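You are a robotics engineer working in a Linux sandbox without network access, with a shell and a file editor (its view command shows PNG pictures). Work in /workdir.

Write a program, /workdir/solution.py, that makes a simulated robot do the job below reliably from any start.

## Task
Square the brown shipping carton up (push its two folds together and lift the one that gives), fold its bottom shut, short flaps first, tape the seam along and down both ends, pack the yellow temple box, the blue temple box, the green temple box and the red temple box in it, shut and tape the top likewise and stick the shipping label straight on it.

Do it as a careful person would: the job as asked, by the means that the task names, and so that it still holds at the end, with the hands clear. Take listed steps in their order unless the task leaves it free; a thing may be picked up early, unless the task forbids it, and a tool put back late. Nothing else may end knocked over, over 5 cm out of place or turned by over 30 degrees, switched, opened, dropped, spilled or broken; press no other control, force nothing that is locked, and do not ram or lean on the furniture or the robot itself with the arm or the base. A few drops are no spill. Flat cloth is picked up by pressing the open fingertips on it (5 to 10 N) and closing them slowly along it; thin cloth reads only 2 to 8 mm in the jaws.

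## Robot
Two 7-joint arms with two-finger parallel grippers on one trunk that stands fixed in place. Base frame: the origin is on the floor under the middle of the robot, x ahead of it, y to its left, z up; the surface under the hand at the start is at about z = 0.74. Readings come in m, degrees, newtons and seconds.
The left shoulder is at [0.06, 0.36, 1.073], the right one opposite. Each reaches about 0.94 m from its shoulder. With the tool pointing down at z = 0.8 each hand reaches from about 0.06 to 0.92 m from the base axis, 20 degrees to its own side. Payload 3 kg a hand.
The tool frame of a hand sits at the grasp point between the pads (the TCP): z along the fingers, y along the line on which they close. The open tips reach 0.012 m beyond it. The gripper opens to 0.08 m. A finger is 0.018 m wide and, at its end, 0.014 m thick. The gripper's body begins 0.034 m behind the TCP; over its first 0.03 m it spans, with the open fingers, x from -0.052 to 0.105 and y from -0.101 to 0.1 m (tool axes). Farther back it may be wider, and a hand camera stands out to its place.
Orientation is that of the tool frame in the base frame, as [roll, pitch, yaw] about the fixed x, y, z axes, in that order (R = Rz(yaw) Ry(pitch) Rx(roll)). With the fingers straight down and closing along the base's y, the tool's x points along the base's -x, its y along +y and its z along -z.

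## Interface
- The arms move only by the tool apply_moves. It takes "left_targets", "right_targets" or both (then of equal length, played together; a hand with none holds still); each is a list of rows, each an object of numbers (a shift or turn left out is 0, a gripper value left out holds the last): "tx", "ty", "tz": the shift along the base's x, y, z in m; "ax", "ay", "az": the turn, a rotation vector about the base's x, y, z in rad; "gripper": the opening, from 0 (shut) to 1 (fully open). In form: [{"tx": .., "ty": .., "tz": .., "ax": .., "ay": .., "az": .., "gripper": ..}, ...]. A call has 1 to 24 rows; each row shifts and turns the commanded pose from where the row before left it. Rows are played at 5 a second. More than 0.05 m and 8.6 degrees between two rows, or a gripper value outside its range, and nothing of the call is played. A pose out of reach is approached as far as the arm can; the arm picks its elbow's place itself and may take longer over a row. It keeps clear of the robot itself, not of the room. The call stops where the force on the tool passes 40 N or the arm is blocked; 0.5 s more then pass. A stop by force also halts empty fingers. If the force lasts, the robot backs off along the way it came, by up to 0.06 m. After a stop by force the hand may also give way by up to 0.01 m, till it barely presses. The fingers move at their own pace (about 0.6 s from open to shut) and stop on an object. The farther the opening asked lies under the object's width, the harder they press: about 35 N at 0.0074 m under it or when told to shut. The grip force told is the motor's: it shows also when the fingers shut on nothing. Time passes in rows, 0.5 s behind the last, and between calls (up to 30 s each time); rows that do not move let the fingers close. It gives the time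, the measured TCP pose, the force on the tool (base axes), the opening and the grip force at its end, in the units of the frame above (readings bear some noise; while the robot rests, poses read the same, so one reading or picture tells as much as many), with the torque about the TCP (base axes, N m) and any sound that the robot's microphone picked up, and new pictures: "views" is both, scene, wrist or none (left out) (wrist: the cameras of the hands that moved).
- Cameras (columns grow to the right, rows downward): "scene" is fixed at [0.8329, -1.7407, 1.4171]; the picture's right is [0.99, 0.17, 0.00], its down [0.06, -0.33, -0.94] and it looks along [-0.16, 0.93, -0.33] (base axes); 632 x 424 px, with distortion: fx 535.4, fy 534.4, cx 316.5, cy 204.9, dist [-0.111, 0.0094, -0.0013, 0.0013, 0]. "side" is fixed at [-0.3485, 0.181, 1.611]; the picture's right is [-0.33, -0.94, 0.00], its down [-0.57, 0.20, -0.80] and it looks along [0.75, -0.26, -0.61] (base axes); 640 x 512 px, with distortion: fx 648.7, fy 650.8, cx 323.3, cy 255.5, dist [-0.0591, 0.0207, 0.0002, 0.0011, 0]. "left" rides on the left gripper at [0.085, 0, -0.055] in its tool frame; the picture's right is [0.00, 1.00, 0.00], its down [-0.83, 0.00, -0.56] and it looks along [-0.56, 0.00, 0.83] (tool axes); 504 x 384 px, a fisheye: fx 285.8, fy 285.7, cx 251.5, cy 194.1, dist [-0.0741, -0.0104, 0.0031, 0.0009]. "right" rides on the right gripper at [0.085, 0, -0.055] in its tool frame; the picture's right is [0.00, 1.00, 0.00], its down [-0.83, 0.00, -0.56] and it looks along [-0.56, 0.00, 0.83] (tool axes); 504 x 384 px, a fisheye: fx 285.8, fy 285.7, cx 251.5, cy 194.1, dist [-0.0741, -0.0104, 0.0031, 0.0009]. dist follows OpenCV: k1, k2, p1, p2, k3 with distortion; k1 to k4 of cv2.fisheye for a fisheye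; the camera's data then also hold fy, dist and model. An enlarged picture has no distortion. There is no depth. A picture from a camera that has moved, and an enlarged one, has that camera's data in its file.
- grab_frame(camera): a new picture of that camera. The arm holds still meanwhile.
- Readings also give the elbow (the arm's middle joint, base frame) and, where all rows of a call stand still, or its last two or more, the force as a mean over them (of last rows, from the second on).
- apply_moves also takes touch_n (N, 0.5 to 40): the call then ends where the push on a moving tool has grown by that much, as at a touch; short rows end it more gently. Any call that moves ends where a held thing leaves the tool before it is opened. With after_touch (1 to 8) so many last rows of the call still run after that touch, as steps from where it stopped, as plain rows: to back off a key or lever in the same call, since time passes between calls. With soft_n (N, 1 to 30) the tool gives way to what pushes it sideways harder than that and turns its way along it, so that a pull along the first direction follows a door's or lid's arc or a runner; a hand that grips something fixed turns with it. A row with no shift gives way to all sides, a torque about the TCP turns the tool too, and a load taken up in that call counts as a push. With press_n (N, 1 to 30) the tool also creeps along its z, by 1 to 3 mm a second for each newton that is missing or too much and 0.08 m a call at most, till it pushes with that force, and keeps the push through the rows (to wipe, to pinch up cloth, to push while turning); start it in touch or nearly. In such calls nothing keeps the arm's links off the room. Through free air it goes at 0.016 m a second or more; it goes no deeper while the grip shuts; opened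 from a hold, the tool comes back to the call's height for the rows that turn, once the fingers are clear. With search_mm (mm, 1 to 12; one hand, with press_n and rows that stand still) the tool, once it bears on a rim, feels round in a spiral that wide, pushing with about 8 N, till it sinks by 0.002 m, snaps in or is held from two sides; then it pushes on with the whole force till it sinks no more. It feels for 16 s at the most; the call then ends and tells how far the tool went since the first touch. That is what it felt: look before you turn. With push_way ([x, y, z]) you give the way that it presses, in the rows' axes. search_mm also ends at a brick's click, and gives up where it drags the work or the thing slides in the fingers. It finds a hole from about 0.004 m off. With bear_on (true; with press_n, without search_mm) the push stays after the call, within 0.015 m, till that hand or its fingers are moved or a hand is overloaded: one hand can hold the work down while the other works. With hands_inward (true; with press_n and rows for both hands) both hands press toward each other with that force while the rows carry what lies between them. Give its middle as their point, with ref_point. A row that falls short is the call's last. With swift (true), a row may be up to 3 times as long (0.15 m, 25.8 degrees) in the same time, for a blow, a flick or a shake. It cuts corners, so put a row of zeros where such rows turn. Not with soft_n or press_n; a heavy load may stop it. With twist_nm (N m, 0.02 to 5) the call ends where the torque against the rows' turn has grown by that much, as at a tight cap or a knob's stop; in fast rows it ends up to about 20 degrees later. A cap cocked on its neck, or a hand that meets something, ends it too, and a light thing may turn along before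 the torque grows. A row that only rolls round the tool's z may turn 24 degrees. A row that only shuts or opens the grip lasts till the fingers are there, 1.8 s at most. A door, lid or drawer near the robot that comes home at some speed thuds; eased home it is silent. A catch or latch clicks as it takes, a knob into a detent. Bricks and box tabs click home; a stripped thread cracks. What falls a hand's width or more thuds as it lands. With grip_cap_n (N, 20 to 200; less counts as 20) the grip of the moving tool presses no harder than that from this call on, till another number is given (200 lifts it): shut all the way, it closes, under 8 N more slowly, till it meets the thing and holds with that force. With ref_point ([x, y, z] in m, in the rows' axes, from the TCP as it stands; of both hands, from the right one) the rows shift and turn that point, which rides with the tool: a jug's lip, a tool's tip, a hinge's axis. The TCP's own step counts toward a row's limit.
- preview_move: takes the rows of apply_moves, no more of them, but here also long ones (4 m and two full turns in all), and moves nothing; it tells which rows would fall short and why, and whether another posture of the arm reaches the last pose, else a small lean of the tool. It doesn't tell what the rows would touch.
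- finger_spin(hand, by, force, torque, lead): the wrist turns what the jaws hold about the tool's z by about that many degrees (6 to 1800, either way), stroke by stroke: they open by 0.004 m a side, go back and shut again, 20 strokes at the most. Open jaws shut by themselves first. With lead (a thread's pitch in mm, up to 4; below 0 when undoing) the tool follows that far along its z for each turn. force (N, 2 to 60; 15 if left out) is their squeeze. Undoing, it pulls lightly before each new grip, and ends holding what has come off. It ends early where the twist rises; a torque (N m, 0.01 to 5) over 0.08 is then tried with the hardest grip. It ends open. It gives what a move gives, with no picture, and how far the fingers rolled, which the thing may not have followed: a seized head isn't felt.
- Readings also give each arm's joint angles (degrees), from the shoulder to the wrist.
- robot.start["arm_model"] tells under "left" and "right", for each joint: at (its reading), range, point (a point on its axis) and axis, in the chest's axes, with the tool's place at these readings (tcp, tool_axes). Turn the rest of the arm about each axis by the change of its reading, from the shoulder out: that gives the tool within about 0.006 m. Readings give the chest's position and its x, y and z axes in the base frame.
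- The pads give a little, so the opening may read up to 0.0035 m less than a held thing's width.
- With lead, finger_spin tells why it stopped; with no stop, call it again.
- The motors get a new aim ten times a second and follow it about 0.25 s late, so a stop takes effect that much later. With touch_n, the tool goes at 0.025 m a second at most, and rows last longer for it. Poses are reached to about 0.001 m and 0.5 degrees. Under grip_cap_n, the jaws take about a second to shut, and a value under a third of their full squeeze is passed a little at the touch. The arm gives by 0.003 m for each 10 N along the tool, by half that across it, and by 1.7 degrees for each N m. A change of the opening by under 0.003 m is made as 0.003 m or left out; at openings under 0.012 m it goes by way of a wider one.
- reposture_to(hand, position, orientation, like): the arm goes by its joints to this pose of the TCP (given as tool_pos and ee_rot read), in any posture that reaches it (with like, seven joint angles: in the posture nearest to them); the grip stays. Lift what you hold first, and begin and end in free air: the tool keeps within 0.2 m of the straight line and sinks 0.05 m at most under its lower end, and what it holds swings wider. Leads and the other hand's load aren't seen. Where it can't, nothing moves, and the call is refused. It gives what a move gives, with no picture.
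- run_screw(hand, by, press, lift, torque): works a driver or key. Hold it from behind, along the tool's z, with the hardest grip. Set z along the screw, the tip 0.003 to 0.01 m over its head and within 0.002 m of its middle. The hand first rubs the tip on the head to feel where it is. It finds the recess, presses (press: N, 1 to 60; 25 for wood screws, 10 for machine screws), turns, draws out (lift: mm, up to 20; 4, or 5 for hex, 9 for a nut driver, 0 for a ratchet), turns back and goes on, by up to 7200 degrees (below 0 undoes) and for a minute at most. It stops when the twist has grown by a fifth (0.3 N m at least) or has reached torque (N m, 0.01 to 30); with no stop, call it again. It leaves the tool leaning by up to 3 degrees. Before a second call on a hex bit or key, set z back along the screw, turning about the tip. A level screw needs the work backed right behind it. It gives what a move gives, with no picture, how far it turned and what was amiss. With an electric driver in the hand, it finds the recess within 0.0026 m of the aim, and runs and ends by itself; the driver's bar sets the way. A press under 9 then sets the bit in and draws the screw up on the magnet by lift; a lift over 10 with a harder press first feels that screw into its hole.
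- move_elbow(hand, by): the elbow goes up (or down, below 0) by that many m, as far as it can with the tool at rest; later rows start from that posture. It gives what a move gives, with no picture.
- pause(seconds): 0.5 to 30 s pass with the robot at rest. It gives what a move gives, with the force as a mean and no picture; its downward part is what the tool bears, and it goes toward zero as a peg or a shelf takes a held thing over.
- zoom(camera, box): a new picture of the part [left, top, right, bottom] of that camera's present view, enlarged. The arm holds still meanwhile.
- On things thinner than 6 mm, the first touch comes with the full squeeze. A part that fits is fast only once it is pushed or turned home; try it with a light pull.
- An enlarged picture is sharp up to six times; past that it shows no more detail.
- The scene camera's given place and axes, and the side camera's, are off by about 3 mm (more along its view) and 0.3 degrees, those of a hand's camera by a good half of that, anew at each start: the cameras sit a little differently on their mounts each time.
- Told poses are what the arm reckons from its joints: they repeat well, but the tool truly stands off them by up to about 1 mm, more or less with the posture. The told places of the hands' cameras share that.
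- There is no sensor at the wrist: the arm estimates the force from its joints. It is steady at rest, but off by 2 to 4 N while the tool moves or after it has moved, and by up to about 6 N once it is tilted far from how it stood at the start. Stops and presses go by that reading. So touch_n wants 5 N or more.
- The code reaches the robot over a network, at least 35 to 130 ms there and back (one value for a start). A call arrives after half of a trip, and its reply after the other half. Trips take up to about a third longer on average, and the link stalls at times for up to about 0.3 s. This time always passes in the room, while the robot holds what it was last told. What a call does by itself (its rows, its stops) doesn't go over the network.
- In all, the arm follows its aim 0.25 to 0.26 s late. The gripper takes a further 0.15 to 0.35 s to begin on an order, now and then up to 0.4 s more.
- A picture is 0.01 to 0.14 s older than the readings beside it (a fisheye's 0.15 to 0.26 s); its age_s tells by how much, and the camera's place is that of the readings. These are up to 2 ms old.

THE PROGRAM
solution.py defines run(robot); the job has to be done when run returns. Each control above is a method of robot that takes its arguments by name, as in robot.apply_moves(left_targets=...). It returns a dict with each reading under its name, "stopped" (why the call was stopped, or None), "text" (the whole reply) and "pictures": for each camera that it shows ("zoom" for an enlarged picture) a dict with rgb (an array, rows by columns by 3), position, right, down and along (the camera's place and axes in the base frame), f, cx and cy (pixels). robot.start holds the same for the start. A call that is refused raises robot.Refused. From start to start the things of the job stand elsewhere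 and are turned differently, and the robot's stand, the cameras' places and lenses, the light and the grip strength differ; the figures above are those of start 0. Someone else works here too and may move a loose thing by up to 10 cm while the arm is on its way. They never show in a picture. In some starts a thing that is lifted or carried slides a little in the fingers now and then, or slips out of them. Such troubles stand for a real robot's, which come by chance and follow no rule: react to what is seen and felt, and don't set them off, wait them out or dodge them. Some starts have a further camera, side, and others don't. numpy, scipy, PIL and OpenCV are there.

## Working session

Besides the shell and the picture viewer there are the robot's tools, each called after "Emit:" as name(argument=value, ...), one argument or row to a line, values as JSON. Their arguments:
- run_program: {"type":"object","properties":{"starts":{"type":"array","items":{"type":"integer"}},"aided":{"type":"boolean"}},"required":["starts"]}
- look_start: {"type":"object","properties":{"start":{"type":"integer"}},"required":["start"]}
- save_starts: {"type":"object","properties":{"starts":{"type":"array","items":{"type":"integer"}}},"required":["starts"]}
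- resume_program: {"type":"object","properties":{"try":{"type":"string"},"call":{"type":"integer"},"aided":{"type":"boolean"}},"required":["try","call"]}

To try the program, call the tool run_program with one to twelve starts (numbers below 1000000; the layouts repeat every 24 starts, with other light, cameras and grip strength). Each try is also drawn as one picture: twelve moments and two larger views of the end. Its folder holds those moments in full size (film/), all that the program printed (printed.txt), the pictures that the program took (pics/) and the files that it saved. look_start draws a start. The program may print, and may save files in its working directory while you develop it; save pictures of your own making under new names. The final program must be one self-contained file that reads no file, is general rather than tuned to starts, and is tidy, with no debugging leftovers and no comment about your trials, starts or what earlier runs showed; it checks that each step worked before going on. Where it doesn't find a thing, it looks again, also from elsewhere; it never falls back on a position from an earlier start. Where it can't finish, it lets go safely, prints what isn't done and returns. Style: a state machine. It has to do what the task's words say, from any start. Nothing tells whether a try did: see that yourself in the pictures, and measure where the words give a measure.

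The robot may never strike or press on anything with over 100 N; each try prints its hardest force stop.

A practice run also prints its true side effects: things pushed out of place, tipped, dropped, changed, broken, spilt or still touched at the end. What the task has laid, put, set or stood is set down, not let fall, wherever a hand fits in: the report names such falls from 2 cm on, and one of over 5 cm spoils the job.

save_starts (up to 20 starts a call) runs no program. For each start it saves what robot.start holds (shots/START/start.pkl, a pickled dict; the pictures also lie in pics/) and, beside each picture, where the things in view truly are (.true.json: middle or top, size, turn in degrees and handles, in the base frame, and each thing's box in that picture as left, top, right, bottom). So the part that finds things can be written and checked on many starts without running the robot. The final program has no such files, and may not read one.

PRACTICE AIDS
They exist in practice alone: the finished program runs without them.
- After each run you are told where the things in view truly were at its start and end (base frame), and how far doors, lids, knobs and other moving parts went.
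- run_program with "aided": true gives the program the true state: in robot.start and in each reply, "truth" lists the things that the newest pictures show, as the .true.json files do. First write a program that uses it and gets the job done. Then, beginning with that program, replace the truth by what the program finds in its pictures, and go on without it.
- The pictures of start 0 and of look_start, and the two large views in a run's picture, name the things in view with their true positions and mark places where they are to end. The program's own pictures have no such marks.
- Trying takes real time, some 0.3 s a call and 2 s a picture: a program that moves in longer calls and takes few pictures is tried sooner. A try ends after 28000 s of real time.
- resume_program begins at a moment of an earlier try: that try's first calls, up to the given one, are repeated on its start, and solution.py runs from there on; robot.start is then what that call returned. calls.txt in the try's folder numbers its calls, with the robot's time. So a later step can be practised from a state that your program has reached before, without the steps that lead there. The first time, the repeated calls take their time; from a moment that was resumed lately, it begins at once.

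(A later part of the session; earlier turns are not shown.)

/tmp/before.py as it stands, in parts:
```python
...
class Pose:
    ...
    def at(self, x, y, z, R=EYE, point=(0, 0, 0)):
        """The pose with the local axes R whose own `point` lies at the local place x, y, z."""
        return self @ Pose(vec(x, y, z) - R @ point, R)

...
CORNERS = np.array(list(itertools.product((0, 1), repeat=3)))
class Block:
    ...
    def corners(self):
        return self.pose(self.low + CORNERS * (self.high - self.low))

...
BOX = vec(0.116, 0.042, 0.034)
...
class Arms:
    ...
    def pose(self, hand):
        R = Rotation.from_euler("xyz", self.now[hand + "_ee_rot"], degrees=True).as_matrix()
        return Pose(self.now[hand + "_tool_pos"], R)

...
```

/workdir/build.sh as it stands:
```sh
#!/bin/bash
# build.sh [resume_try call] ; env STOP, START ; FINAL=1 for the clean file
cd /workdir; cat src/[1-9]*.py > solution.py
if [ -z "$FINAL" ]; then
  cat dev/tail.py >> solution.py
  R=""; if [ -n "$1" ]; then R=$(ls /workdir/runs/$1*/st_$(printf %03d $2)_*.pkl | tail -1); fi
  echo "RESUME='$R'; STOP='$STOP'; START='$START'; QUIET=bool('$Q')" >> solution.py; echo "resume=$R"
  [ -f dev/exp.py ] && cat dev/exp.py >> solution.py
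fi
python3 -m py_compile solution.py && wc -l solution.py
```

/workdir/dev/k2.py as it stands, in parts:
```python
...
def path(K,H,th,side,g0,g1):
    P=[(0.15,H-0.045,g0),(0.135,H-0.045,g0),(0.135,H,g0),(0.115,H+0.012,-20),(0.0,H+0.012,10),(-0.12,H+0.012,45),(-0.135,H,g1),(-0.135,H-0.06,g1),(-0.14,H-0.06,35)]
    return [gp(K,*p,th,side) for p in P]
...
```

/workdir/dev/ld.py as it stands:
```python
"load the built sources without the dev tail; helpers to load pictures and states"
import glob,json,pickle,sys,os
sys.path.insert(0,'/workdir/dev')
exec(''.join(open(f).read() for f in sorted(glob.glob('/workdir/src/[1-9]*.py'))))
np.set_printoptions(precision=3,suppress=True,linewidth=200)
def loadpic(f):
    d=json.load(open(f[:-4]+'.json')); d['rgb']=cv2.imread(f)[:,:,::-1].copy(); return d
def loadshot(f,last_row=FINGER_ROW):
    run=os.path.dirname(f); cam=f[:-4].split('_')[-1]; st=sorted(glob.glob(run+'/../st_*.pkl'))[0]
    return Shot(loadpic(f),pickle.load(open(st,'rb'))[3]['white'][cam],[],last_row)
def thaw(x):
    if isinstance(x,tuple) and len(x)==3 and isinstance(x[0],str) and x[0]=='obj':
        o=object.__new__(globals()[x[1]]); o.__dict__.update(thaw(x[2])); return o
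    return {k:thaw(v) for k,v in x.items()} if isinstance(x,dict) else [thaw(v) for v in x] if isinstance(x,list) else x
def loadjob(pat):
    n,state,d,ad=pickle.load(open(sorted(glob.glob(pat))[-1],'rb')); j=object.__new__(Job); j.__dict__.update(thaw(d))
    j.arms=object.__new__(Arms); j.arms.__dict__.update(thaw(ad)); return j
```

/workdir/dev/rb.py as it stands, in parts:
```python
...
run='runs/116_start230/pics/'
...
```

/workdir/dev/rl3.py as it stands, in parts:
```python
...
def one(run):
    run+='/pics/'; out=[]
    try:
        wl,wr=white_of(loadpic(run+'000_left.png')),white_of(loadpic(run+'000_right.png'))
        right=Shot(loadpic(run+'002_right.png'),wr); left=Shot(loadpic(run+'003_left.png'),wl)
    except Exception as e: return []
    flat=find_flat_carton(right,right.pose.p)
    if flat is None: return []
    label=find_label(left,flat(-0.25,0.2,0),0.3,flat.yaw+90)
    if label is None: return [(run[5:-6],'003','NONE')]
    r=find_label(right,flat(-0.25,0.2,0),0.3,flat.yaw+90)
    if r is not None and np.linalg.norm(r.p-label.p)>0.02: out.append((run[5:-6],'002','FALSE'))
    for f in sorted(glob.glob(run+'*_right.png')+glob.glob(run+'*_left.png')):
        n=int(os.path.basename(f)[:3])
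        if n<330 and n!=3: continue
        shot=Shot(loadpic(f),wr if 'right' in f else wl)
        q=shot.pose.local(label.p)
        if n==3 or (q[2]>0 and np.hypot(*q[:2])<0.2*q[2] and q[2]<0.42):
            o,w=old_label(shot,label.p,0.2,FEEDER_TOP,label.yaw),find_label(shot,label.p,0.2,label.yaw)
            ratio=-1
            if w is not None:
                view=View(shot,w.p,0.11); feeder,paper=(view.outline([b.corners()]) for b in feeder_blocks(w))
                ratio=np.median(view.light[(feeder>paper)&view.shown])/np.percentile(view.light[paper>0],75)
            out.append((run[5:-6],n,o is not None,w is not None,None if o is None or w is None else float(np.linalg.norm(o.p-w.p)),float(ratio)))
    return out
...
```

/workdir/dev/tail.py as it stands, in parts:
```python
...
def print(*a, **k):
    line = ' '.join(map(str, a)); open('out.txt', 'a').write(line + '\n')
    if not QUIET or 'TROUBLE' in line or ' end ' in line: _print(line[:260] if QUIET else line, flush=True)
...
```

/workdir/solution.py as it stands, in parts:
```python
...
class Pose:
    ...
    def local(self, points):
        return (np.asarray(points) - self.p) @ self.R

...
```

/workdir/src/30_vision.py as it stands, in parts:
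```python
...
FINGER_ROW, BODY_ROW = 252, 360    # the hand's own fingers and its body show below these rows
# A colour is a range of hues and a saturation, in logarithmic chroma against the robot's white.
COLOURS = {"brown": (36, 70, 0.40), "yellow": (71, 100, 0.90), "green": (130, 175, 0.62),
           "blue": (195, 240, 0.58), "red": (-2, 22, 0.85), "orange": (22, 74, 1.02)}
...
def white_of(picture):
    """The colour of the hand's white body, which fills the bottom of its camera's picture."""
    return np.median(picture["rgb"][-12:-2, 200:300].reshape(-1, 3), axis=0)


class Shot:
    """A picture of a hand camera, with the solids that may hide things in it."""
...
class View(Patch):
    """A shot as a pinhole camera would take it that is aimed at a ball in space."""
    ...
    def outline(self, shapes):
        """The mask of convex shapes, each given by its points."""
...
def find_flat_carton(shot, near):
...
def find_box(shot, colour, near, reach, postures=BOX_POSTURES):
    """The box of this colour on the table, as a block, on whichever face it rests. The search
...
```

```bash
cd /workdir && sed -i 's|if n<330 and n!=3: continue|if f not in sorted(glob.glob(run+"*_right.png")+glob.glob(run+"*_left.png"))[-5:] or n<330: continue|; s|np.hypot(\*q\[:2\])<0.2\*q\[2\] and q\[2\]<0.42|np.hypot(*q[:2])<0.6*q[2] and q[2]<0.33|' dev/rl3.py && time python3 dev/rl3.py
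```

```text
('110_start224', 345, False, False, None, -1.0)
35 34 [0.275 0.302 0.311 0.315]
real	0m42.764s
user	1m12.896s
sys	0m2.566s
```

View /workdir/dev/m.png

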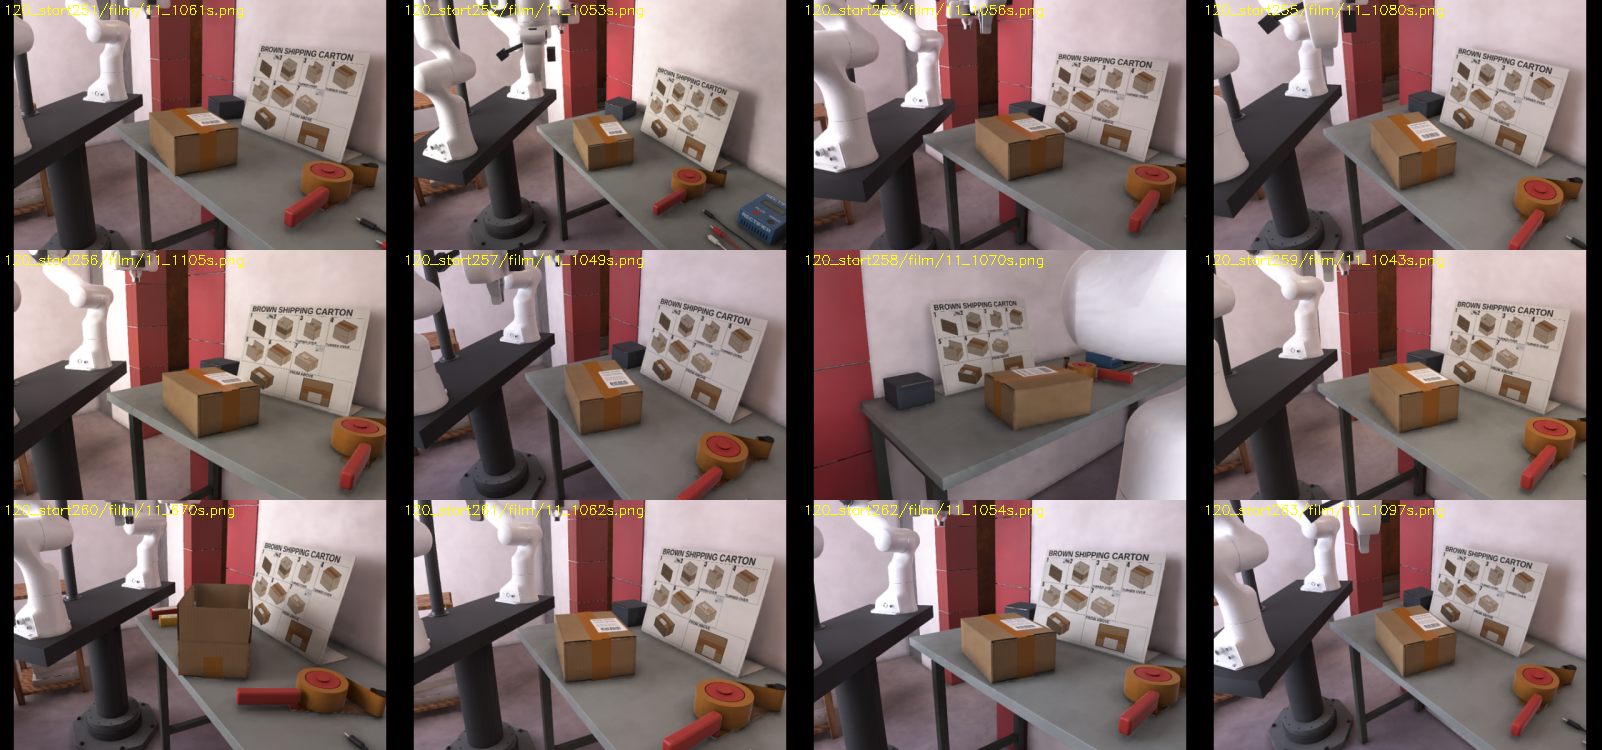

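```bash
cd /workdir && cat > dev/rh.py <<'EOF'
exec(open('/workdir/dev/rb.py').read().split("if __name__")[0])
from multiprocessing import Pool
cv2.setNumThreads(1)
def one(run):
    run+='/pics/'; out={}
    try:
        wl,wr=white_of(loadpic(run+'000_left.png')),white_of(loadpic(run+'000_right.png'))
        right=Shot(loadpic(run+'002_right.png'),wr); left=Shot(loadpic(run+'003_left.png'),wl)
    except Exception as e: return None
    flat=find_flat_carton(right,right.pose.p)
    if flat is None: return None
    b=find_box(left,'yellow',flat.at(-0.2,0,0),0.38,postures=[BOX])
    if b is None: return None
    row=[]
    for s in (left,right):
        v=View(s,b.pose(0,0,0.02),0.12)
        m=(v.outline([b.corners()])>0)&(v.saturation>0.55)&v.shown
        row+=list(np.percentile(v.hue[m],[25,50])) if m.any() else [np.nan]*2
    v=View(right,flat.p,0.2); m=(v.outline([flat((CORNERS-0.5)*(0.15,0.15,0))])>0)&v.shown
    row+=[*np.percentile(v.hue[m],[50,99]),np.median(v.saturation[m])]
    return [int(run[-9:-6])]+row
runs=sorted(r for r in glob.glob('runs/1[12][0-9]_start*') if int(r[5:8])>=106)
with Pool(2) as p: res=[r for r in p.map(one,runs) if r]
a=np.array(res); print('run L25 L50 R25 R50 brown50 brown99 sat'); print(a[np.argsort(a[:,4])][[0,1,2,3,4,5,-3,-2,-1]].round(2)); print(np.nanpercentile(a,[0,50,100],axis=0).round(2))
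EOF
time python3 dev/rh.py
```

```text
run L25 L50 R25 R50 brown50 brown99 sat
[[263.    81.94  82.44  69.49  71.96  53.17  55.13   0.45]
 [230.    77.53  78.13  71.12  73.06  54.2   55.66   0.43]
 [230.    77.14  77.99  71.34  73.09  54.18  55.79   0.43]
 [257.    76.26  77.51  72.05  73.63  54.58  57.05   0.41]
 [260.    75.22  76.65  72.1   73.95  54.02  55.69   0.43]
 [224.    78.    78.64  71.65  74.01  53.42  57.08   0.38]
 [233.    77.3   77.99  75.86  77.52  59.92  62.92   0.37]
 [246.    76.15  77.18  75.83  77.56  58.96  60.94   0.39]
 [244.    76.42  77.25  76.63  77.85  60.64  63.17   0.39]]
[[218.    73.39  74.68  69.49  71.96  53.17  55.13   0.36]
 [242.    76.18  77.11  75.33  76.77  58.4   60.74   0.38]
 [263.    81.94  82.44  76.72  77.85  60.64  63.9    0.45]]
real	0m36.040s
user	0m59.470s
sys	0m2.243s
```

```bash
cd /workdir && sed -i 's/"yellow": (71, 100, 0.90)/"yellow": (68, 100, 0.90)/' src/30_vision.py && cat > dev/rh2.py <<'EOF'
exec(open('/workdir/dev/rb.py').read().split("if __name__")[0])
from multiprocessing import Pool
cv2.setNumThreads(1)
def both(*a,**k):
    r=[]
    for low in (71,68):
        COLOURS['yellow']=(low,100,0.9); r.append(find_box(*a,**k))
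    return r
def one(run):
    run+='/pics/'; out=[]
    try:
        wl,wr=white_of(loadpic(run+'000_left.png')),white_of(loadpic(run+'000_right.png'))
        right=Shot(loadpic(run+'002_right.png'),wr); left=Shot(loadpic(run+'003_left.png'),wl)
    except Exception as e: return []
    flat=find_flat_carton(right,right.pose.p)
    if flat is None: return []
    o,w=both(left,'yellow',flat.at(-0.2,0,0),0.38,postures=[BOX]); out.append((run[5:-6],3,o,w)); k=0
    if o is None: return out
    for f in sorted(glob.glob(run+'*_right.png')):
        n=int(os.path.basename(f)[:3])
        if not 225<n<300: continue
        shot=Shot(loadpic(f),wr,[],BODY_ROW); q=shot.pose.local(o.pose.p)
        if q[2]>0 and np.hypot(*q[:2])<0.35*q[2] and q[2]<0.4 and k<2:
            k+=1; out.append((run[5:-6],n,*both(shot,'yellow',o.pose,0.26)))
    return [(r,n,None if a is None else a.pose.p,None if b is None else b.pose.p) for r,n,a,b in out]
runs=sorted(r for r in glob.glob('runs/1[12][0-9]_start*') if int(r[5:8])>=116)
with Pool(2) as p: res=sum(p.map(one,runs),[])
d=[]
for r,n,a,b in res:
    if a is None or b is None: print(r,n,a,b)
    else: d.append(1000*np.linalg.norm(a-b))
print(len(d),np.percentile(d,[50,90,100]))
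EOF
time python3 dev/rh2.py; FINAL=1 ./build.sh; awk 'length>120' solution.py | wc -l; python3 -m pyflakes solution.py 2>&1 | head; diff hist/solution_119.py solution.py | grep -c '^[<>]'; cp -r src hist/src_121; cp solution.py hist/solution_121.py
```

```text
113 [0.09  0.453 0.84 ]
2144 solution.py
0
python3.13: No module named pyflakes
29
real	1m2.503s
user	1m49.296s
sys	0m2.806s
```

Emit:
run_program(
  starts=[284,264,265,266,267,268,269,270,271,272,273,278],
)

```text
start 284: the program ran to its end; ended at 1080 s after 522 calls; force stops 0; side effects: none; picture: runs/121_start284/film.png
truly, at the start (base frame, m): brown shipping carton middle [0.624, -0.3, 0.742], turned -30.0 degrees; yellow temple box middle [0.453, -0.145, 0.757], turned -146.0 degrees; brown shipping carton inside top [0.602, -0.339, 0.828], turned -30.0 degrees; blue temple box middle [0.495, 0.017, 0.757], turned 143.0 degrees; green temple box middle [0.58, -0.048, 0.757], turned 44.0 degrees; red temple box middle [0.378, -0.081, 0.757], turned -138.0 degrees; shipping label middle [0.618, 0.087, 0.815], turned -30.0 degrees; label feeder middle [0.63, 0.11, 0.777], turned -30.0 degrees; brown shipping carton left bottom flap middle [0.549, -0.361, 0.749], turned to 0.0 degrees (shut 90.0, open 0.0); brown shipping carton front bottom flap middle [0.578, -0.382, 0.742], turned to 0.0 degrees (shut 90.0, open 0.0); brown shipping carton left wall middle [0.594, -0.283, 0.749], turned to 2.0 degrees (shut 90.0, open 0.0); brown shipping carton left top flap middle [0.639, -0.205, 0.749], turned to 0.0 degrees (shut 90.0, open 0.0); brown shipping carton front top flap middle [0.671, -0.219, 0.742], turned to 0.0 degrees (shut 90.0, open 0.0); brown shipping carton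 back bottom flap middle [0.725, -0.466, 0.752], turned to 0.0 degrees (shut 90.0, open 0.0); brown shipping carton back wall middle [0.772, -0.385, 0.752], turned to 178.0 degrees (shut 90.0, open 0.0); carton leaflet middle [0.853, -0.114, 0.888], turned -49.0 degrees
truly, at the end (base frame, m): brown shipping carton middle [0.662, -0.213, 0.792], turned -60.0 degrees; yellow temple box middle [0.551, -0.167, 0.764], turned -147.0 degrees; brown shipping carton inside top [0.587, -0.257, 0.748], turned -60.0 degrees; blue temple box middle [0.648, -0.332, 0.764], turned -151.0 degrees; green temple box middle [0.573, -0.203, 0.764], turned 33.0 degrees; red temple box middle [0.608, -0.261, 0.762], turned -149.0 degrees; shipping label middle [0.636, -0.249, 0.845], turned 32.0 degrees; brown shipping carton right top flap middle [0.627, -0.328, 0.839], turned to 89.9 degrees (shut 90.0, open 0.0); brown shipping carton back top flap middle [0.553, -0.285, 0.843], turned to 90.0 degrees (shut 90.0, open 0.0); brown shipping carton back wall middle [0.516, -0.306, 0.792], turned to 92.3 degrees (shut 90.0, open 0.0); brown shipping carton right wall middle [0.651, -0.365, 0.792], turned to 87.7 degrees (shut 90.0, open 0.0); brown shipping carton front top flap middle [0.625, -0.235, 0.843], turned to 90.1 degrees (shut 90.0, open 0.0); brown shipping carton left top flap middle [0.55, -0.191, 0.839], turned to 89.9 degrees (shut 90.0, open 0.0); brown shipping carton back bottom flap middle [0.553, -0.285, 0.742], turned to 90.0 degrees (shut 90.0, open 0.0)
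truly, parts that move: brown shipping carton left bottom flap turns from 90 (shut) to 0 (open) degrees: 0 at the start, -0.6 to 131.3 on the way, 89.7 at the end; brown shipping carton front bottom flap turns from 90 (shut) to 0 (open) degrees: 0 at the start, -1.5 to 90.3 on the way, 90 at the end; brown shipping carton left wall turns from 90 (shut) to 0 (open) degrees: 2 at the start, 2 to 135 on the way, 87.7 at the end; brown shipping carton left top flap turns from 90 (shut) to 0 (open) degrees: 0 at the start, -1.2 to 131.5 on the way, 89.9 at the end; brown shipping carton front top flap turns from 90 (shut) to 0 (open) degrees: 0 at the start, -5.1 to 90.3 on the way, 90.1 at the end; brown shipping carton back bottom flap turns from 90 (shut) to 0 (open) degrees: 0 at the start, -6.1 to 90.3 on the way, 90 at the end; brown shipping carton back wall turns from 90 (shut) to 0 (open) degrees: 178 at the start, 45 to 178 on the way, 92.3 at the end; brown shipping carton right wall turns from 90 (shut) to 0 (open) degrees: 2 at the start, 2 to 135 on the way, 87.7 at the end
The carton is packed, taped and labelled.

start 264: the program ran to its end; ended at 1028 s after 515 calls; force stops 0; side effects: none; picture: runs/121_start264/film.png
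truly, at the start (base frame, m): brown shipping carton middle [0.6, -0.251, 0.742], turned -34.0 degrees; yellow temple box middle [0.392, -0.103, 0.757], turned 36.0 degrees; brown shipping carton inside top [0.575, -0.288, 0.828], turned -34.0 degrees; blue temple box middle [0.375, -0.013, 0.757], turned 55.0 degrees; green temple box middle [0.531, -0.035, 0.757], turned 52.0 degrees; red temple box middle [0.486, 0.065, 0.757], turned -86.0 degrees; shipping label middle [0.595, 0.126, 0.815], turned -38.0 degrees; label feeder middle [0.611, 0.146, 0.777], turned -38.0 degrees; brown shipping carton left bottom flap middle [0.52, -0.306, 0.749], turned to 0.0 degrees (shut 90.0, open 0.0); brown shipping carton left wall middle [0.57, -0.231, 0.749], turned to 2.0 degrees (shut 90.0, open 0.0); brown shipping carton front bottom flap middle [0.547, -0.329, 0.742], turned to 0.0 degrees (shut 90.0, open 0.0); brown shipping carton left top flap middle [0.621, -0.157, 0.749], turned to 0.0 degrees (shut 90.0, open 0.0); brown shipping carton front top flap middle [0.652, -0.173, 0.742], turned to 0.0 degrees (shut 90.0, open 0.0); brown shipping carton back bottom flap middle [0.688, -0.423, 0.752], turned to 0.0 degrees (shut 90.0, open 0.0); brown shipping carton back wall middle [0.741, -0.346, 0.752], turned to 178.0 degrees (shut 90.0, open 0.0); brown shipping carton right bottom flap middle [0.72, -0.44, 0.745], turned to -0.0 degrees (shut 90.0, open 0.0)
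truly, at the end (base frame, m): brown shipping carton middle [0.661, -0.216, 0.792], turned -60.0 degrees; yellow temple box middle [0.548, -0.172, 0.764], turned 33.0 degrees; brown shipping carton inside top [0.587, -0.26, 0.748], turned -60.0 degrees; blue temple box middle [0.648, -0.333, 0.764], turned 29.0 degrees; green temple box middle [0.572, -0.206, 0.764], turned 33.0 degrees; red temple box middle [0.608, -0.265, 0.762], turned -149.0 degrees; shipping label middle [0.632, -0.256, 0.845], turned 31.0 degrees; brown shipping carton right top flap middle [0.627, -0.331, 0.839], turned to 89.9 degrees (shut 90.0, open 0.0); brown shipping carton back top flap middle [0.552, -0.287, 0.843], turned to 90.0 degrees (shut 90.0, open 0.0); brown shipping carton back wall middle [0.515, -0.309, 0.792], turned to 92.0 degrees (shut 90.0, open 0.0); brown shipping carton right wall middle [0.65, -0.367, 0.792], turned to 88.0 degrees (shut 90.0, open 0.0); brown shipping carton front top flap middle [0.624, -0.238, 0.843], turned to 90.2 degrees (shut 90.0, open 0.0); brown shipping carton left top flap middle [0.549, -0.194, 0.839], turned to 89.9 degrees (shut 90.0, open 0.0); brown shipping carton right bottom flap middle [0.627, -0.331, 0.745], turned to 89.7 degrees (shut 90.0, open 0.0); brown shipping carton back bottom flap middle [0.552, -0.287, 0.742], turned to 90.0 degrees (shut 90.0, open 0.0)
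truly, parts that move: brown shipping carton left bottom flap turns from 90 (shut) to 0 (open) degrees: 0 at the start, -0.5 to 130.2 on the way, 89.7 at the end; brown shipping carton left wall turns from 90 (shut) to 0 (open) degrees: 2 at the start, 2 to 132.2 on the way, 88 at the end; brown shipping carton front bottom flap turns from 90 (shut) to 0 (open) degrees: 0 at the start, -1.5 to 90.3 on the way, 90 at the end; brown shipping carton left top flap turns from 90 (shut) to 0 (open) degrees: 0 at the start, -0.9 to 131.5 on the way, 89.9 at the end; brown shipping carton front top flap turns from 90 (shut) to 0 (open) degrees: 0 at the start, -4.3 to 90.3 on the way, 90.2 at the end; brown shipping carton back bottom flap turns from 90 (shut) to 0 (open) degrees: 0 at the start, -5.4 to 90.3 on the way, 90 at the end; brown shipping carton back wall turns from 90 (shut) to 0 (open) degrees: 178 at the start, 47.8 to 178 on the way, 92 at the end; brown shipping carton right bottom flap turns from 90 (shut) to 0 (open) degrees: -0 at the start, -0.4 to 130.4 on the way, 89.7 at the end
The carton is packed, taped and labelled.

start 265: the program ran to its end; ended at 549 s after 282 calls; force stops 3, the hardest at 41 N; side effects: pc black lead a was pushed out of place; picture: runs/121_start265/film.png
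truly, at the start (base frame, m): brown shipping carton middle [0.662, -0.24, 0.742], turned -54.0 degrees; yellow temple box middle [0.437, -0.193, 0.757], turned 55.0 degrees; brown shipping carton inside top [0.626, -0.266, 0.828], turned -54.0 degrees; blue temple box middle [0.346, -0.128, 0.757], turned 177.0 degrees; green temple box middle [0.534, -0.054, 0.757], turned -9.0 degrees; red temple box middle [0.437, -0.006, 0.757], turned 48.0 degrees; shipping label middle [0.621, 0.03, 0.815], turned -55.0 degrees; label feeder middle [0.642, 0.045, 0.777], turned -55.0 degrees; brown shipping carton left bottom flap middle [0.569, -0.264, 0.749], turned to 0.0 degrees (shut 90.0, open 0.0); brown shipping carton front bottom flap middle [0.586, -0.295, 0.742], turned to 0.0 degrees (shut 90.0, open 0.0); brown shipping carton left wall middle [0.642, -0.211, 0.749], turned to 2.0 degrees (shut 90.0, open 0.0); brown shipping carton back bottom flap middle [0.686, -0.432, 0.752], turned to 0.0 degrees (shut 90.0, open 0.0); brown shipping carton right bottom flap middle [0.71, -0.459, 0.745], turned to -0.0 degrees (shut 90.0, open 0.0)
truly, at the end (base frame, m): brown shipping carton middle [0.504, -0.342, 0.876], turned -48.0 degrees; yellow temple box middle [0.437, -0.193, 0.757], turned 55.0 degrees; brown shipping carton inside top [0.568, -0.285, 0.921], turned -48.0 degrees; blue temple box middle [0.346, -0.128, 0.757], turned 177.0 degrees; green temple box middle [0.534, -0.054, 0.757], turned -9.0 degrees; red temple box middle [0.437, -0.006, 0.757], turned 48.0 degrees; shipping label middle [0.621, 0.03, 0.815], turned -55.0 degrees; brown shipping carton front bottom flap middle [0.536, -0.314, 0.927], turned to 90.2 degrees (shut 90.0,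 open 0.0); brown shipping carton right bottom flap middle [0.623, -0.344, 0.923], turned to 90.0 degrees (shut 90.0, open 0.0); brown shipping carton right wall middle [0.651, -0.377, 0.876], turned to 88.3 degrees (shut 90.0, open 0.0); brown shipping carton back bottom flap middle [0.604, -0.259, 0.927], turned to 90.2 degrees (shut 90.0, open 0.0); brown shipping carton left bottom flap middle [0.517, -0.228, 0.923], turned to 90.0 degrees (shut 90.0, open 0.0); brown shipping carton front top flap middle [0.504, -0.342, 0.783], turned to 0.7 degrees (shut 90.0, open 0.0); brown shipping carton right top flap middle [0.651, -0.377, 0.787], turned to 0.8 degrees (shut 90.0, open 0.0); brown shipping carton back wall middle [0.636, -0.23, 0.876], turned to 91.7 degrees (shut 90.0, open 0.0); brown shipping carton left wall middle [0.489, -0.195, 0.876], turned to 88.3 degrees (shut 90.0, open 0.0)
truly, parts that move: brown shipping carton left bottom flap turns from 90 (shut) to 0 (open) degrees: 0 at the start, -1.2 to 130.1 on the way, 90 at the end; brown shipping carton front bottom flap turns from 90 (shut) to 0 (open) degrees: 0 at the start, -1.5 to 90.3 on the way, 90.2 at the end; brown shipping carton left wall turns from 90 (shut) to 0 (open) degrees: 2 at the start, 2 to 132.9 on the way, 88.3 at the end; brown shipping carton back bottom flap turns from 90 (shut) to 0 (open) degrees: 0 at the start, -4.7 to 90.4 on the way, 90.2 at the end; brown shipping carton right bottom flap turns from 90 (shut) to 0 (open) degrees: -0 at the start, -0.8 to 132 on the way, 90 at the end; brown shipping carton right wall turns from 90 (shut) to 0 (open) degrees: 2 at the start, 2 to 132.9 on the way, 88.3 at the end; brown shipping carton back wall turns from 90 (shut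) to 0 (open) degrees: 178 at the start, 47.1 to 178 on the way, 91.7 at the end; brown shipping carton left top flap turns from 90 (shut) to 0 (open) degrees: 0 at the start, -1 to 0.7 on the way, 0.7 at the end
return_gun: stopped (right hand): the held thing left the tool; the commanded pose is now the measured one
shift_gun: the robot refused reposture_to: it found no way there; nothing moved
shift_gun: stopped in row 9 (right hand): the force on the tool passed its limit at 40 N (the readings are from after the stop); the commanded pose is now the measured one
shift_gun: stopped in row 4 (right hand): the force on the tool passed its limit at 41 N (the readings are from after the stop); the commanded pose is now the measured one
shift_gun: stopped in row 4 (right hand): the force on the tool passed its limit at 41 N (the readings are from after the stop); the commanded pose is now the measured one
shift_gun: the tape gun can't be seen
look_again_for_gun: the tape gun can't be seen
look_again_for_gun: the tape gun can't be seen
look_again_for_gun: the tape gun can't be seen
Not done: tape its bottom; pack the boxes; fold its top; tape its top; put the tape gun back; stick the label on straight

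start 266: the program ran to its end; ended at 1106 s after 551 calls; force stops 0; side effects: none; picture: runs/121_start266/film.png
truly, at the start (base frame, m): brown shipping carton middle [0.645, -0.168, 0.742], turned -45.0 degrees; yellow temple box middle [0.473, -0.083, 0.757], turned -141.0 degrees; brown shipping carton inside top [0.613, -0.2, 0.828], turned -45.0 degrees; blue temple box middle [0.378, -0.023, 0.757], turned -103.0 degrees; green temple box middle [0.564, 0.012, 0.757], turned 46.0 degrees; red temple box middle [0.538, 0.08, 0.757], turned -135.0 degrees; shipping label middle [0.634, 0.139, 0.815], turned -45.0 degrees; label feeder middle [0.653, 0.158, 0.777], turned -45.0 degrees; brown shipping carton left bottom flap middle [0.556, -0.207, 0.749], turned to 0.0 degrees (shut 90.0, open 0.0); brown shipping carton front bottom flap middle [0.578, -0.235, 0.742], turned to 0.0 degrees (shut 90.0, open 0.0); brown shipping carton left wall middle [0.62, -0.144, 0.749], turned to 2.0 degrees (shut 90.0, open 0.0); brown shipping carton left top flap middle [0.684, -0.08, 0.749], turned to 0.0 degrees (shut 90.0, open 0.0); brown shipping carton back bottom flap middle [0.699, -0.355, 0.752], turned to 0.0 degrees (shut 90.0, open 0.0); brown shipping carton front top flap middle [0.711, -0.102, 0.742], turned to 0.0 degrees (shut 90.0, open 0.0); brown shipping carton right bottom flap middle [0.726, -0.377, 0.745], turned to -0.0 degrees (shut 90.0, open 0.0); carton leaflet middle [0.902, -0.046, 0.888], turned -45.0 degrees
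truly, at the end (base frame, m): brown shipping carton middle [0.697, -0.18, 0.792], turned -60.0 degrees; yellow temple box middle [0.587, -0.133, 0.764], turned -147.0 degrees; brown shipping carton inside top [0.622, -0.223, 0.748], turned -60.0 degrees; blue temple box middle [0.68, -0.3, 0.764], turned -153.0 degrees; green temple box middle [0.611, -0.168, 0.764], turned 33.0 degrees; red temple box middle [0.644, -0.227, 0.762], turned -150.0 degrees; shipping label middle [0.666, -0.217, 0.845], turned 30.0 degrees; brown shipping carton back top flap middle [0.587, -0.25, 0.843], turned to 90.0 degrees (shut 90.0, open 0.0); brown shipping carton right top flap middle [0.661, -0.294, 0.839], turned to 89.9 degrees (shut 90.0, open 0.0); brown shipping carton back wall middle [0.55, -0.271, 0.792], turned to 92.1 degrees (shut 90.0, open 0.0); brown shipping carton right wall middle [0.684, -0.331, 0.792], turned to 87.9 degrees (shut 90.0, open 0.0); brown shipping carton front top flap middle [0.66, -0.201, 0.843], turned to 90.2 degrees (shut 90.0, open 0.0)
truly, parts that move: brown shipping carton left bottom flap turns from 90 (shut) to 0 (open) degrees: 0 at the start, -0.5 to 130.5 on the way, 89.7 at the end; brown shipping carton front bottom flap turns from 90 (shut) to 0 (open) degrees: 0 at the start, -1.5 to 90.3 on the way, 90 at the end; brown shipping carton left wall turns from 90 (shut) to 0 (open) degrees: 2 at the start, 2 to 132.3 on the way, 87.9 at the end; brown shipping carton left top flap turns from 90 (shut) to 0 (open) degrees: 0 at the start, -0.6 to 131 on the way, 89.9 at the end; brown shipping carton back bottom flap turns from 90 (shut) to 0 (open) degrees: 0 at the start, -5.1 to 90.3 on the way, 90 at the end; brown shipping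 carton front top flap turns from 90 (shut) to 0 (open) degrees: 0 at the start, -5 to 90.3 on the way, 90.2 at the end; brown shipping carton right bottom flap turns from 90 (shut) to 0 (open) degrees: -0 at the start, -0 to 129.5 on the way, 89.7 at the end; brown shipping carton right wall turns from 90 (shut) to 0 (open) degrees: 2 at the start, 2 to 132.3 on the way, 87.9 at the end
pick_box: stopped in row 4 (right hand): the held thing left the tool; the commanded pose is now the measured one
place_box: stopped in row 4 (right hand): the held thing left the tool; the commanded pose is now the measured one
place_box: stopped in row 6 (right hand): the held thing left the tool; the commanded pose is now the measured one
The carton is packed, taped and labelled.

start 267: the program ran to its end; ended at 1049 s after 506 calls; force stops 0; side effects: none; picture: runs/121_start267/film.png
truly, at the start (base frame, m): brown shipping carton middle [0.645, -0.168, 0.742], turned -45.0 degrees; yellow temple box middle [0.457, -0.094, 0.757], turned 47.0 degrees; brown shipping carton inside top [0.613, -0.2, 0.828], turned -45.0 degrees; blue temple box middle [0.401, -0.037, 0.757], turned 43.0 degrees; green temple box middle [0.564, 0.012, 0.757], turned 46.0 degrees; red temple box middle [0.507, 0.069, 0.757], turned 43.0 degrees; shipping label middle [0.634, 0.139, 0.815], turned -45.0 degrees; label feeder middle [0.653, 0.158, 0.777], turned -45.0 degrees; brown shipping carton front bottom flap middle [0.579, -0.235, 0.742], turned to 0.0 degrees (shut 90.0, open 0.0); brown shipping carton left bottom flap middle [0.556, -0.207, 0.749], turned to 0.0 degrees (shut 90.0, open 0.0); brown shipping carton back bottom flap middle [0.699, -0.355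, 0.752], turned to 0.0 degrees (shut 90.0, open 0.0); brown shipping carton left wall middle [0.62, -0.143, 0.749], turned to 2.0 degrees (shut 90.0, open 0.0); brown shipping carton right bottom flap middle [0.726, -0.377, 0.745], turned to -0.0 degrees (shut 90.0, open 0.0); brown shipping carton back wall middle [0.765, -0.288, 0.752], turned to 178.0 degrees (shut 90.0, open 0.0); brown shipping carton right wall middle [0.79, -0.313, 0.745], turned to 2.0 degrees (shut 90.0, open 0.0); brown shipping carton left top flap middle [0.684, -0.08, 0.749], turned to 0.0 degrees (shut 90.0, open 0.0)
truly, at the end (base frame, m): brown shipping carton middle [0.699, -0.18, 0.792], turned -60.0 degrees; yellow temple box middle [0.589, -0.135, 0.764], turned -146.0 degrees; brown shipping carton inside top [0.623, -0.223, 0.748], turned -60.0 degrees; blue temple box middle [0.686, -0.301, 0.764], turned 30.0 degrees; green temple box middle [0.61, -0.171, 0.764], turned -146.0 degrees; red temple box middle [0.647, -0.232, 0.762], turned 32.0 degrees; shipping label middle [0.67, -0.22, 0.845], turned 30.0 degrees; brown shipping carton back top flap middle [0.589, -0.25, 0.843], turned to 90.0 degrees (shut 90.0, open 0.0); brown shipping carton right top flap middle [0.663, -0.295, 0.839], turned to 89.9 degrees (shut 90.0, open 0.0); brown shipping carton back wall middle [0.551, -0.272, 0.792], turned to 92.3 degrees (shut 90.0, open 0.0); brown shipping carton right wall middle [0.685, -0.331, 0.792], turned to 87.7 degrees (shut 90.0, open 0.0); brown shipping carton front top flap middle [0.661, -0.201, 0.843], turned to 90.2 degrees (shut 90.0, open 0.0)
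truly, parts that move: brown shipping carton front bottom flap turns from 90 (shut) to 0 (open) degrees: 0 at the start, -1.5 to 90.3 on the way, 90 at the end; brown shipping carton left bottom flap turns from 90 (shut) to 0 (open) degrees: 0 at the start, -0.4 to 131.2 on the way, 89.7 at the end; brown shipping carton back bottom flap turns from 90 (shut) to 0 (open) degrees: 0 at the start, -5.2 to 90.3 on the way, 90 at the end; brown shipping carton left wall turns from 90 (shut) to 0 (open) degrees: 2 at the start, 2 to 131.4 on the way, 87.7 at the end; brown shipping carton right bottom flap turns from 90 (shut) to 0 (open) degrees: -0 at the start, -0 to 129.7 on the way, 89.7 at the end; brown shipping carton back wall turns from 90 (shut) to 0 (open) degrees: 178 at the start, 48.6 to 178 on the way, 92.3 at the end; brown shipping carton right wall turns from 90 (shut) to 0 (open) degrees: 2 at the start, 2 to 131.4 on the way, 87.7 at the end; brown shipping carton left top flap turns from 90 (shut) to 0 (open) degrees: 0 at the start, -0.8 to 131.5 on the way, 89.9 at the end
The carton is packed, taped and labelled.

start 268: the program ran to its end; ended at 553 s after 256 calls; force stops 0; side effects: none; picture: runs/121_start268/film.png
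truly, at the start (base frame, m): brown shipping carton middle [0.63, -0.195, 0.742], turned -51.0 degrees; yellow temple box middle [0.438, -0.14, 0.757], turned 46.0 degrees; brown shipping carton inside top [0.595, -0.223, 0.828], turned -51.0 degrees; blue temple box middle [0.366, -0.041, 0.757], turned 153.0 degrees; green temple box middle [0.527, -0.033, 0.757], turned 39.0 degrees; red temple box middle [0.476, 0.018, 0.757], turned -125.0 degrees; shipping label middle [0.616, 0.08, 0.815], turned -42.0 degrees; label feeder middle [0.633, 0.099, 0.777], turned -42.0 degrees; brown shipping carton back bottom flap middle [0.663, -0.386, 0.752], turned to 0.0 degrees (shut 90.0, open 0.0); brown shipping carton front bottom flap middle [0.556, -0.254, 0.742], turned to 0.0 degrees (shut 90.0, open 0.0); brown shipping carton left bottom flap middle [0.537, -0.224, 0.749], turned to 0.0 degrees (shut 90.0, open 0.0); brown shipping carton right bottom flap middle [0.688, -0.411, 0.745], turned to -0.0 degrees (shut 90.0, open 0.0); brown shipping carton back wall middle [0.736, -0.328, 0.752], turned to 178.0 degrees (shut 90.0, open 0.0); brown shipping carton left wall middle [0.608, -0.168, 0.749], turned to 2.0 degrees (shut 90.0, open 0.0); brown shipping carton right wall middle [0.758, -0.355, 0.745], turned to 2.0 degrees (shut 90.0, open 0.0); brown shipping carton left top flap middle [0.678, -0.112, 0.749], turned to 0.0 degrees (shut 90.0, open 0.0)
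truly, at the end (base frame, m): brown shipping carton middle [0.508, -0.278, 0.876], turned -52.0 degrees; yellow temple box middle [0.438, -0.14, 0.757], turned 46.0 degrees; brown shipping carton inside top [0.576, -0.225, 0.921], turned -52.0 degrees; blue temple box middle [0.366, -0.041, 0.757], turned 153.0 degrees; green temple box middle [0.527, -0.033, 0.757], turned 39.0 degrees; red temple box middle [0.476, 0.018, 0.757], turned -125.0 degrees; shipping label middle [0.616, 0.08, 0.815], turned -42.0 degrees; brown shipping carton right bottom flap middle [0.628, -0.288, 0.923], turned to 89.9 degrees (shut 90.0, open 0.0); brown shipping carton front bottom flap middle [0.542, -0.251, 0.927], turned to 90.2 degrees (shut 90.0, open 0.0); brown shipping carton right wall middle [0.653, -0.323, 0.876], turned to 87.9 degrees (shut 90.0, open 0.0); brown shipping carton back bottom flap middle [0.615, -0.203, 0.927], turned to 90.2 degrees (shut 90.0, open 0.0); brown shipping carton left bottom flap middle [0.529, -0.166, 0.923], turned to 89.9 degrees (shut 90.0, open 0.0); red tape gun middle [0.706, -0.485, 0.769], turned 111.0 degrees; brown shipping carton front top flap middle [0.509, -0.278, 0.783], turned to 0.8 degrees (shut 90.0, open 0.0); brown shipping carton right top flap middle [0.653, -0.322, 0.787], turned to 1.1 degrees (shut 90.0, open 0.0); brown shipping carton back wall middle [0.649, -0.176, 0.876], turned to 92.1 degrees (shut 90.0, open 0.0)
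truly, parts that move: brown shipping carton back bottom flap turns from 90 (shut) to 0 (open) degrees: 0 at the start, -5.4 to 90.3 on the way, 90.2 at the end; brown shipping carton front bottom flap turns from 90 (shut) to 0 (open) degrees: 0 at the start, -1.4 to 90.3 on the way, 90.2 at the end; brown shipping carton left bottom flap turns from 90 (shut) to 0 (open) degrees: 0 at the start, -1.1 to 127.5 on the way, 89.9 at the end; brown shipping carton right bottom flap turns from 90 (shut) to 0 (open) degrees: -0 at the start, -0.7 to 129.8 on the way, 89.9 at the end; brown shipping carton back wall turns from 90 (shut) to 0 (open) degrees: 178 at the start, 48.2 to 178 on the way, 92.1 at the end; brown shipping carton left wall turns from 90 (shut) to 0 (open) degrees: 2 at the start, 2 to 131.8 on the way, 87.9 at the end; brown shipping carton right wall turns from 90 (shut) to 0 (open) degrees: 2 at the start, 2 to 131.8 on the way, 87.9 at the end; brown shipping carton left top flap turns from 90 (shut) to 0 (open) degrees: 0 at the start, -0.8 to 0 on the way, -0.6 at the end
return_gun: stopped (right hand): the held thing left the tool; the commanded pose is now the measured one
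shift_gun: the tape gun is out of reach
shift_gun: the tape gun is out of reach
shift_gun: the tape gun is out of reach
shift_gun: the tape gun is out of reach
shift_gun: the tape gun is out of reach
shift_gun: the tape gun is out of reach
shift_gun: the tape gun is out of reach
shift_gun: the tape gun is out of reach
Not done: tape its bottom; pack the boxes; fold its top; tape its top; put the tape gun back; stick the label on straight

start 269: the program ran to its end; ended at 1105 s after 553 calls; force stops 3, the hardest at 40 N; side effects: none; picture: runs/121_start269/film.png
truly, at the start (base frame, m): brown shipping carton middle [0.602, -0.241, 0.742], turned -36.0 degrees; yellow temple box middle [0.492, -0.093, 0.757], turned 49.0 degrees; brown shipping carton inside top [0.576, -0.277, 0.828], turned -36.0 degrees; blue temple box middle [0.384, -0.05, 0.757], turned 55.0 degrees; green temple box middle [0.571, 0.023, 0.757], turned -160.0 degrees; red temple box middle [0.501, 0.105, 0.757], turned -163.0 degrees; shipping label middle [0.656, 0.141, 0.815], turned -48.0 degrees; label feeder middle [0.676, 0.158, 0.777], turned -48.0 degrees; brown shipping carton left bottom flap middle [0.521, -0.294, 0.749], turned to 0.0 degrees (shut 90.0, open 0.0); brown shipping carton left wall middle [0.573, -0.221, 0.749], turned to 2.0 degrees (shut 90.0, open 0.0); brown shipping carton front bottom flap middle [0.547, -0.317, 0.742], turned to 0.0 degrees (shut 90.0, open 0.0); brown shipping carton left top flap middle [0.626, -0.148, 0.749], turned to 0.0 degrees (shut 90.0, open 0.0); brown shipping carton front top flap middle [0.656, -0.165, 0.742], turned to 0.0 degrees (shut 90.0, open 0.0); carton leaflet middle [0.93, -0.077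, 0.888], turned -41.0 degrees; brown shipping carton back bottom flap middle [0.685, -0.416, 0.752], turned to 0.0 degrees (shut 90.0, open 0.0); brown shipping carton back wall middle [0.74, -0.34, 0.752], turned to 178.0 degrees (shut 90.0, open 0.0)
truly, at the end (base frame, m): brown shipping carton middle [0.695, -0.181, 0.792], turned -60.0 degrees; yellow temple box middle [0.584, -0.141, 0.764], turned 38.0 degrees; brown shipping carton inside top [0.62, -0.225, 0.748], turned -60.0 degrees; blue temple box middle [0.682, -0.304, 0.764], turned 30.0 degrees; green temple box middle [0.662, -0.267, 0.764], turned 30.0 degrees; red temple box middle [0.63, -0.209, 0.76], turned -151.0 degrees; shipping label middle [0.67, -0.225, 0.845], turned 31.0 degrees; brown shipping carton back top flap middle [0.585, -0.253, 0.843], turned to 90.0 degrees (shut 90.0, open 0.0); brown shipping carton right top flap middle [0.66, -0.296, 0.839], turned to 89.9 degrees (shut 90.0, open 0.0); brown shipping carton back wall middle [0.548, -0.274, 0.792], turned to 92.3 degrees (shut 90.0, open 0.0); brown shipping carton right wall middle [0.683, -0.333, 0.792], turned to 87.7 degrees (shut 90.0, open 0.0); brown shipping carton front top flap middle [0.657, -0.203, 0.843], turned to 90.2 degrees (shut 90.0, open 0.0); brown shipping carton left top flap middle [0.583, -0.159, 0.839], turned to 89.9 degrees (shut 90.0, open 0.0)
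truly, parts that move: brown shipping carton left bottom flap turns from 90 (shut) to 0 (open) degrees: 0 at the start, 0 to 129.1 on the way, 89.7 at the end; brown shipping carton left wall turns from 90 (shut) to 0 (open) degrees: 2 at the start, 2 to 131.5 on the way, 87.7 at the end; brown shipping carton front bottom flap turns from 90 (shut) to 0 (open) degrees: 0 at the start, -1.5 to 90.3 on the way, 90 at the end; brown shipping carton left top flap turns from 90 (shut) to 0 (open) degrees: 0 at the start, -0.7 to 131 on the way, 89.9 at the end; brown shipping carton front top flap turns from 90 (shut) to 0 (open) degrees: 0 at the start, -3.6 to 90.3 on the way, 90.2 at the end; brown shipping carton back bottom flap turns from 90 (shut) to 0 (open) degrees: 0 at the start, -5.3 to 90.3 on the way, 90 at the end; brown shipping carton back wall turns from 90 (shut) to 0 (open) degrees: 178 at the start, 48.5 to 178 on the way, 92.3 at the end; brown shipping carton right wall turns from 90 (shut) to 0 (open) degrees: 2 at the start, 2 to 131.5 on the way, 87.7 at the end
pick_box: a finger meets something at the yellow box
draw_box: stopped in row 4 (right hand): the force on the tool passed its limit at 40 N (the readings are from after the stop); the commanded pose is now the measured one
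draw_box: stopped in row 11 (right hand): the force on the tool passed its limit at 40 N (the readings are from after the stop); the commanded pose is now the measured one
draw_box: stopped in row 7 (right hand): the force on the tool passed its limit at 40 N (the readings are from after the stop); the commanded pose is now the measured one
The carton is packed, taped and labelled.

start 270: the program ran to its end; ended at 1300 s after 616 calls; force stops 1, the hardest at 40 N; side effects: none; picture: runs/121_start270/film.png
truly, at the start (base frame, m): brown shipping carton middle [0.661, -0.262, 0.742], turned -45.0 degrees; yellow temple box middle [0.541, -0.151, 0.757], turned 47.0 degrees; brown shipping carton inside top [0.629, -0.294, 0.828], turned -45.0 degrees; blue temple box middle [0.46, -0.143, 0.757], turned -134.0 degrees; green temple box middle [0.645, -0.045, 0.757], turned 23.0 degrees; red temple box middle [0.536, 0.006, 0.757], turned 40.0 degrees; shipping label middle [0.689, 0.113, 0.815], turned -43.0 degrees; label feeder middle [0.706, 0.133, 0.777], turned -43.0 degrees; brown shipping carton left bottom flap middle [0.572, -0.3, 0.749], turned to 0.0 degrees (shut 90.0, open 0.0); brown shipping carton front bottom flap middle [0.594, -0.328, 0.742], turned to 0.0 degrees (shut 90.0, open 0.0); brown shipping carton back bottom flap middle [0.714, -0.449, 0.752], turned to 0.0 degrees (shut 90.0, open 0.0); brown shipping carton left wall middle [0.637, -0.237, 0.749], turned to 2.0 degrees (shut 90.0, open 0.0); brown shipping carton right bottom flap middle [0.741, -0.471, 0.745], turned to -0.0 degrees (shut 90.0, open 0.0); brown shipping carton left top flap middle [0.701, -0.174, 0.749], turned to 0.0 degrees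 (shut 90.0, open 0.0); brown shipping carton back wall middle [0.78, -0.383, 0.752], turned to 178.0 degrees (shut 90.0, open 0.0); brown shipping carton front top flap middle [0.728, -0.196, 0.742], turned to 0.0 degrees (shut 90.0, open 0.0)
truly, at the end (base frame, m): brown shipping carton middle [0.695, -0.182, 0.792], turned -60.0 degrees; yellow temple box middle [0.581, -0.14, 0.764], turned 36.0 degrees; brown shipping carton inside top [0.62, -0.226, 0.748], turned -60.0 degrees; blue temple box middle [0.682, -0.301, 0.764], turned -151.0 degrees; green temple box middle [0.607, -0.173, 0.764], turned 36.0 degrees; red temple box middle [0.645, -0.236, 0.762], turned 32.0 degrees; shipping label middle [0.668, -0.221, 0.845], turned 31.0 degrees; brown shipping carton back top flap middle [0.584, -0.251, 0.843], turned to 90.0 degrees (shut 90.0, open 0.0); brown shipping carton right top flap middle [0.66, -0.295, 0.839], turned to 89.9 degrees (shut 90.0, open 0.0); brown shipping carton back wall middle [0.547, -0.273, 0.792], turned to 91.2 degrees (shut 90.0, open 0.0); brown shipping carton right wall middle [0.682, -0.332, 0.792], turned to 88.8 degrees (shut 90.0, open 0.0); brown shipping carton front top flap middle [0.657, -0.204, 0.843], turned to 90.1 degrees (shut 90.0, open 0.0); brown shipping carton left top flap middle [0.581, -0.159, 0.839], turned to 89.9 degrees (shut 90.0, open 0.0)
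truly, parts that move: brown shipping carton left bottom flap turns from 90 (shut) to 0 (open) degrees: 0 at the start, -0.6 to 128.1 on the way, 89.7 at the end; brown shipping carton front bottom flap turns from 90 (shut) to 0 (open) degrees: 0 at the start, -1.5 to 90.3 on the way, 90 at the end; brown shipping carton back bottom flap turns from 90 (shut) to 0 (open) degrees: 0 at the start, -5.3 to 90.3 on the way, 90 at the end; brown shipping carton left wall turns from 90 (shut) to 0 (open) degrees: 2 at the start, 2 to 122.3 on the way, 88.8 at the end; brown shipping carton right bottom flap turns from 90 (shut) to 0 (open) degrees: -0 at the start, -0.4 to 131 on the way, 89.7 at the end; brown shipping carton left top flap turns from 90 (shut) to 0 (open) degrees: 0 at the start, -1 to 131.4 on the way, 89.9 at the end; brown shipping carton back wall turns from 90 (shut) to 0 (open) degrees: 178 at the start, 57.7 to 178 on the way, 91.2 at the end; brown shipping carton front top flap turns from 90 (shut) to 0 (open) degrees: 0 at the start, -5.1 to 90.4 on the way, 90.1 at the end
shift_gun: stopped in row 11 (left hand): the force on the tool passed its limit at 40 N (the readings are from after the stop); the commanded pose is now the measured one
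The carton is packed, taped and labelled.

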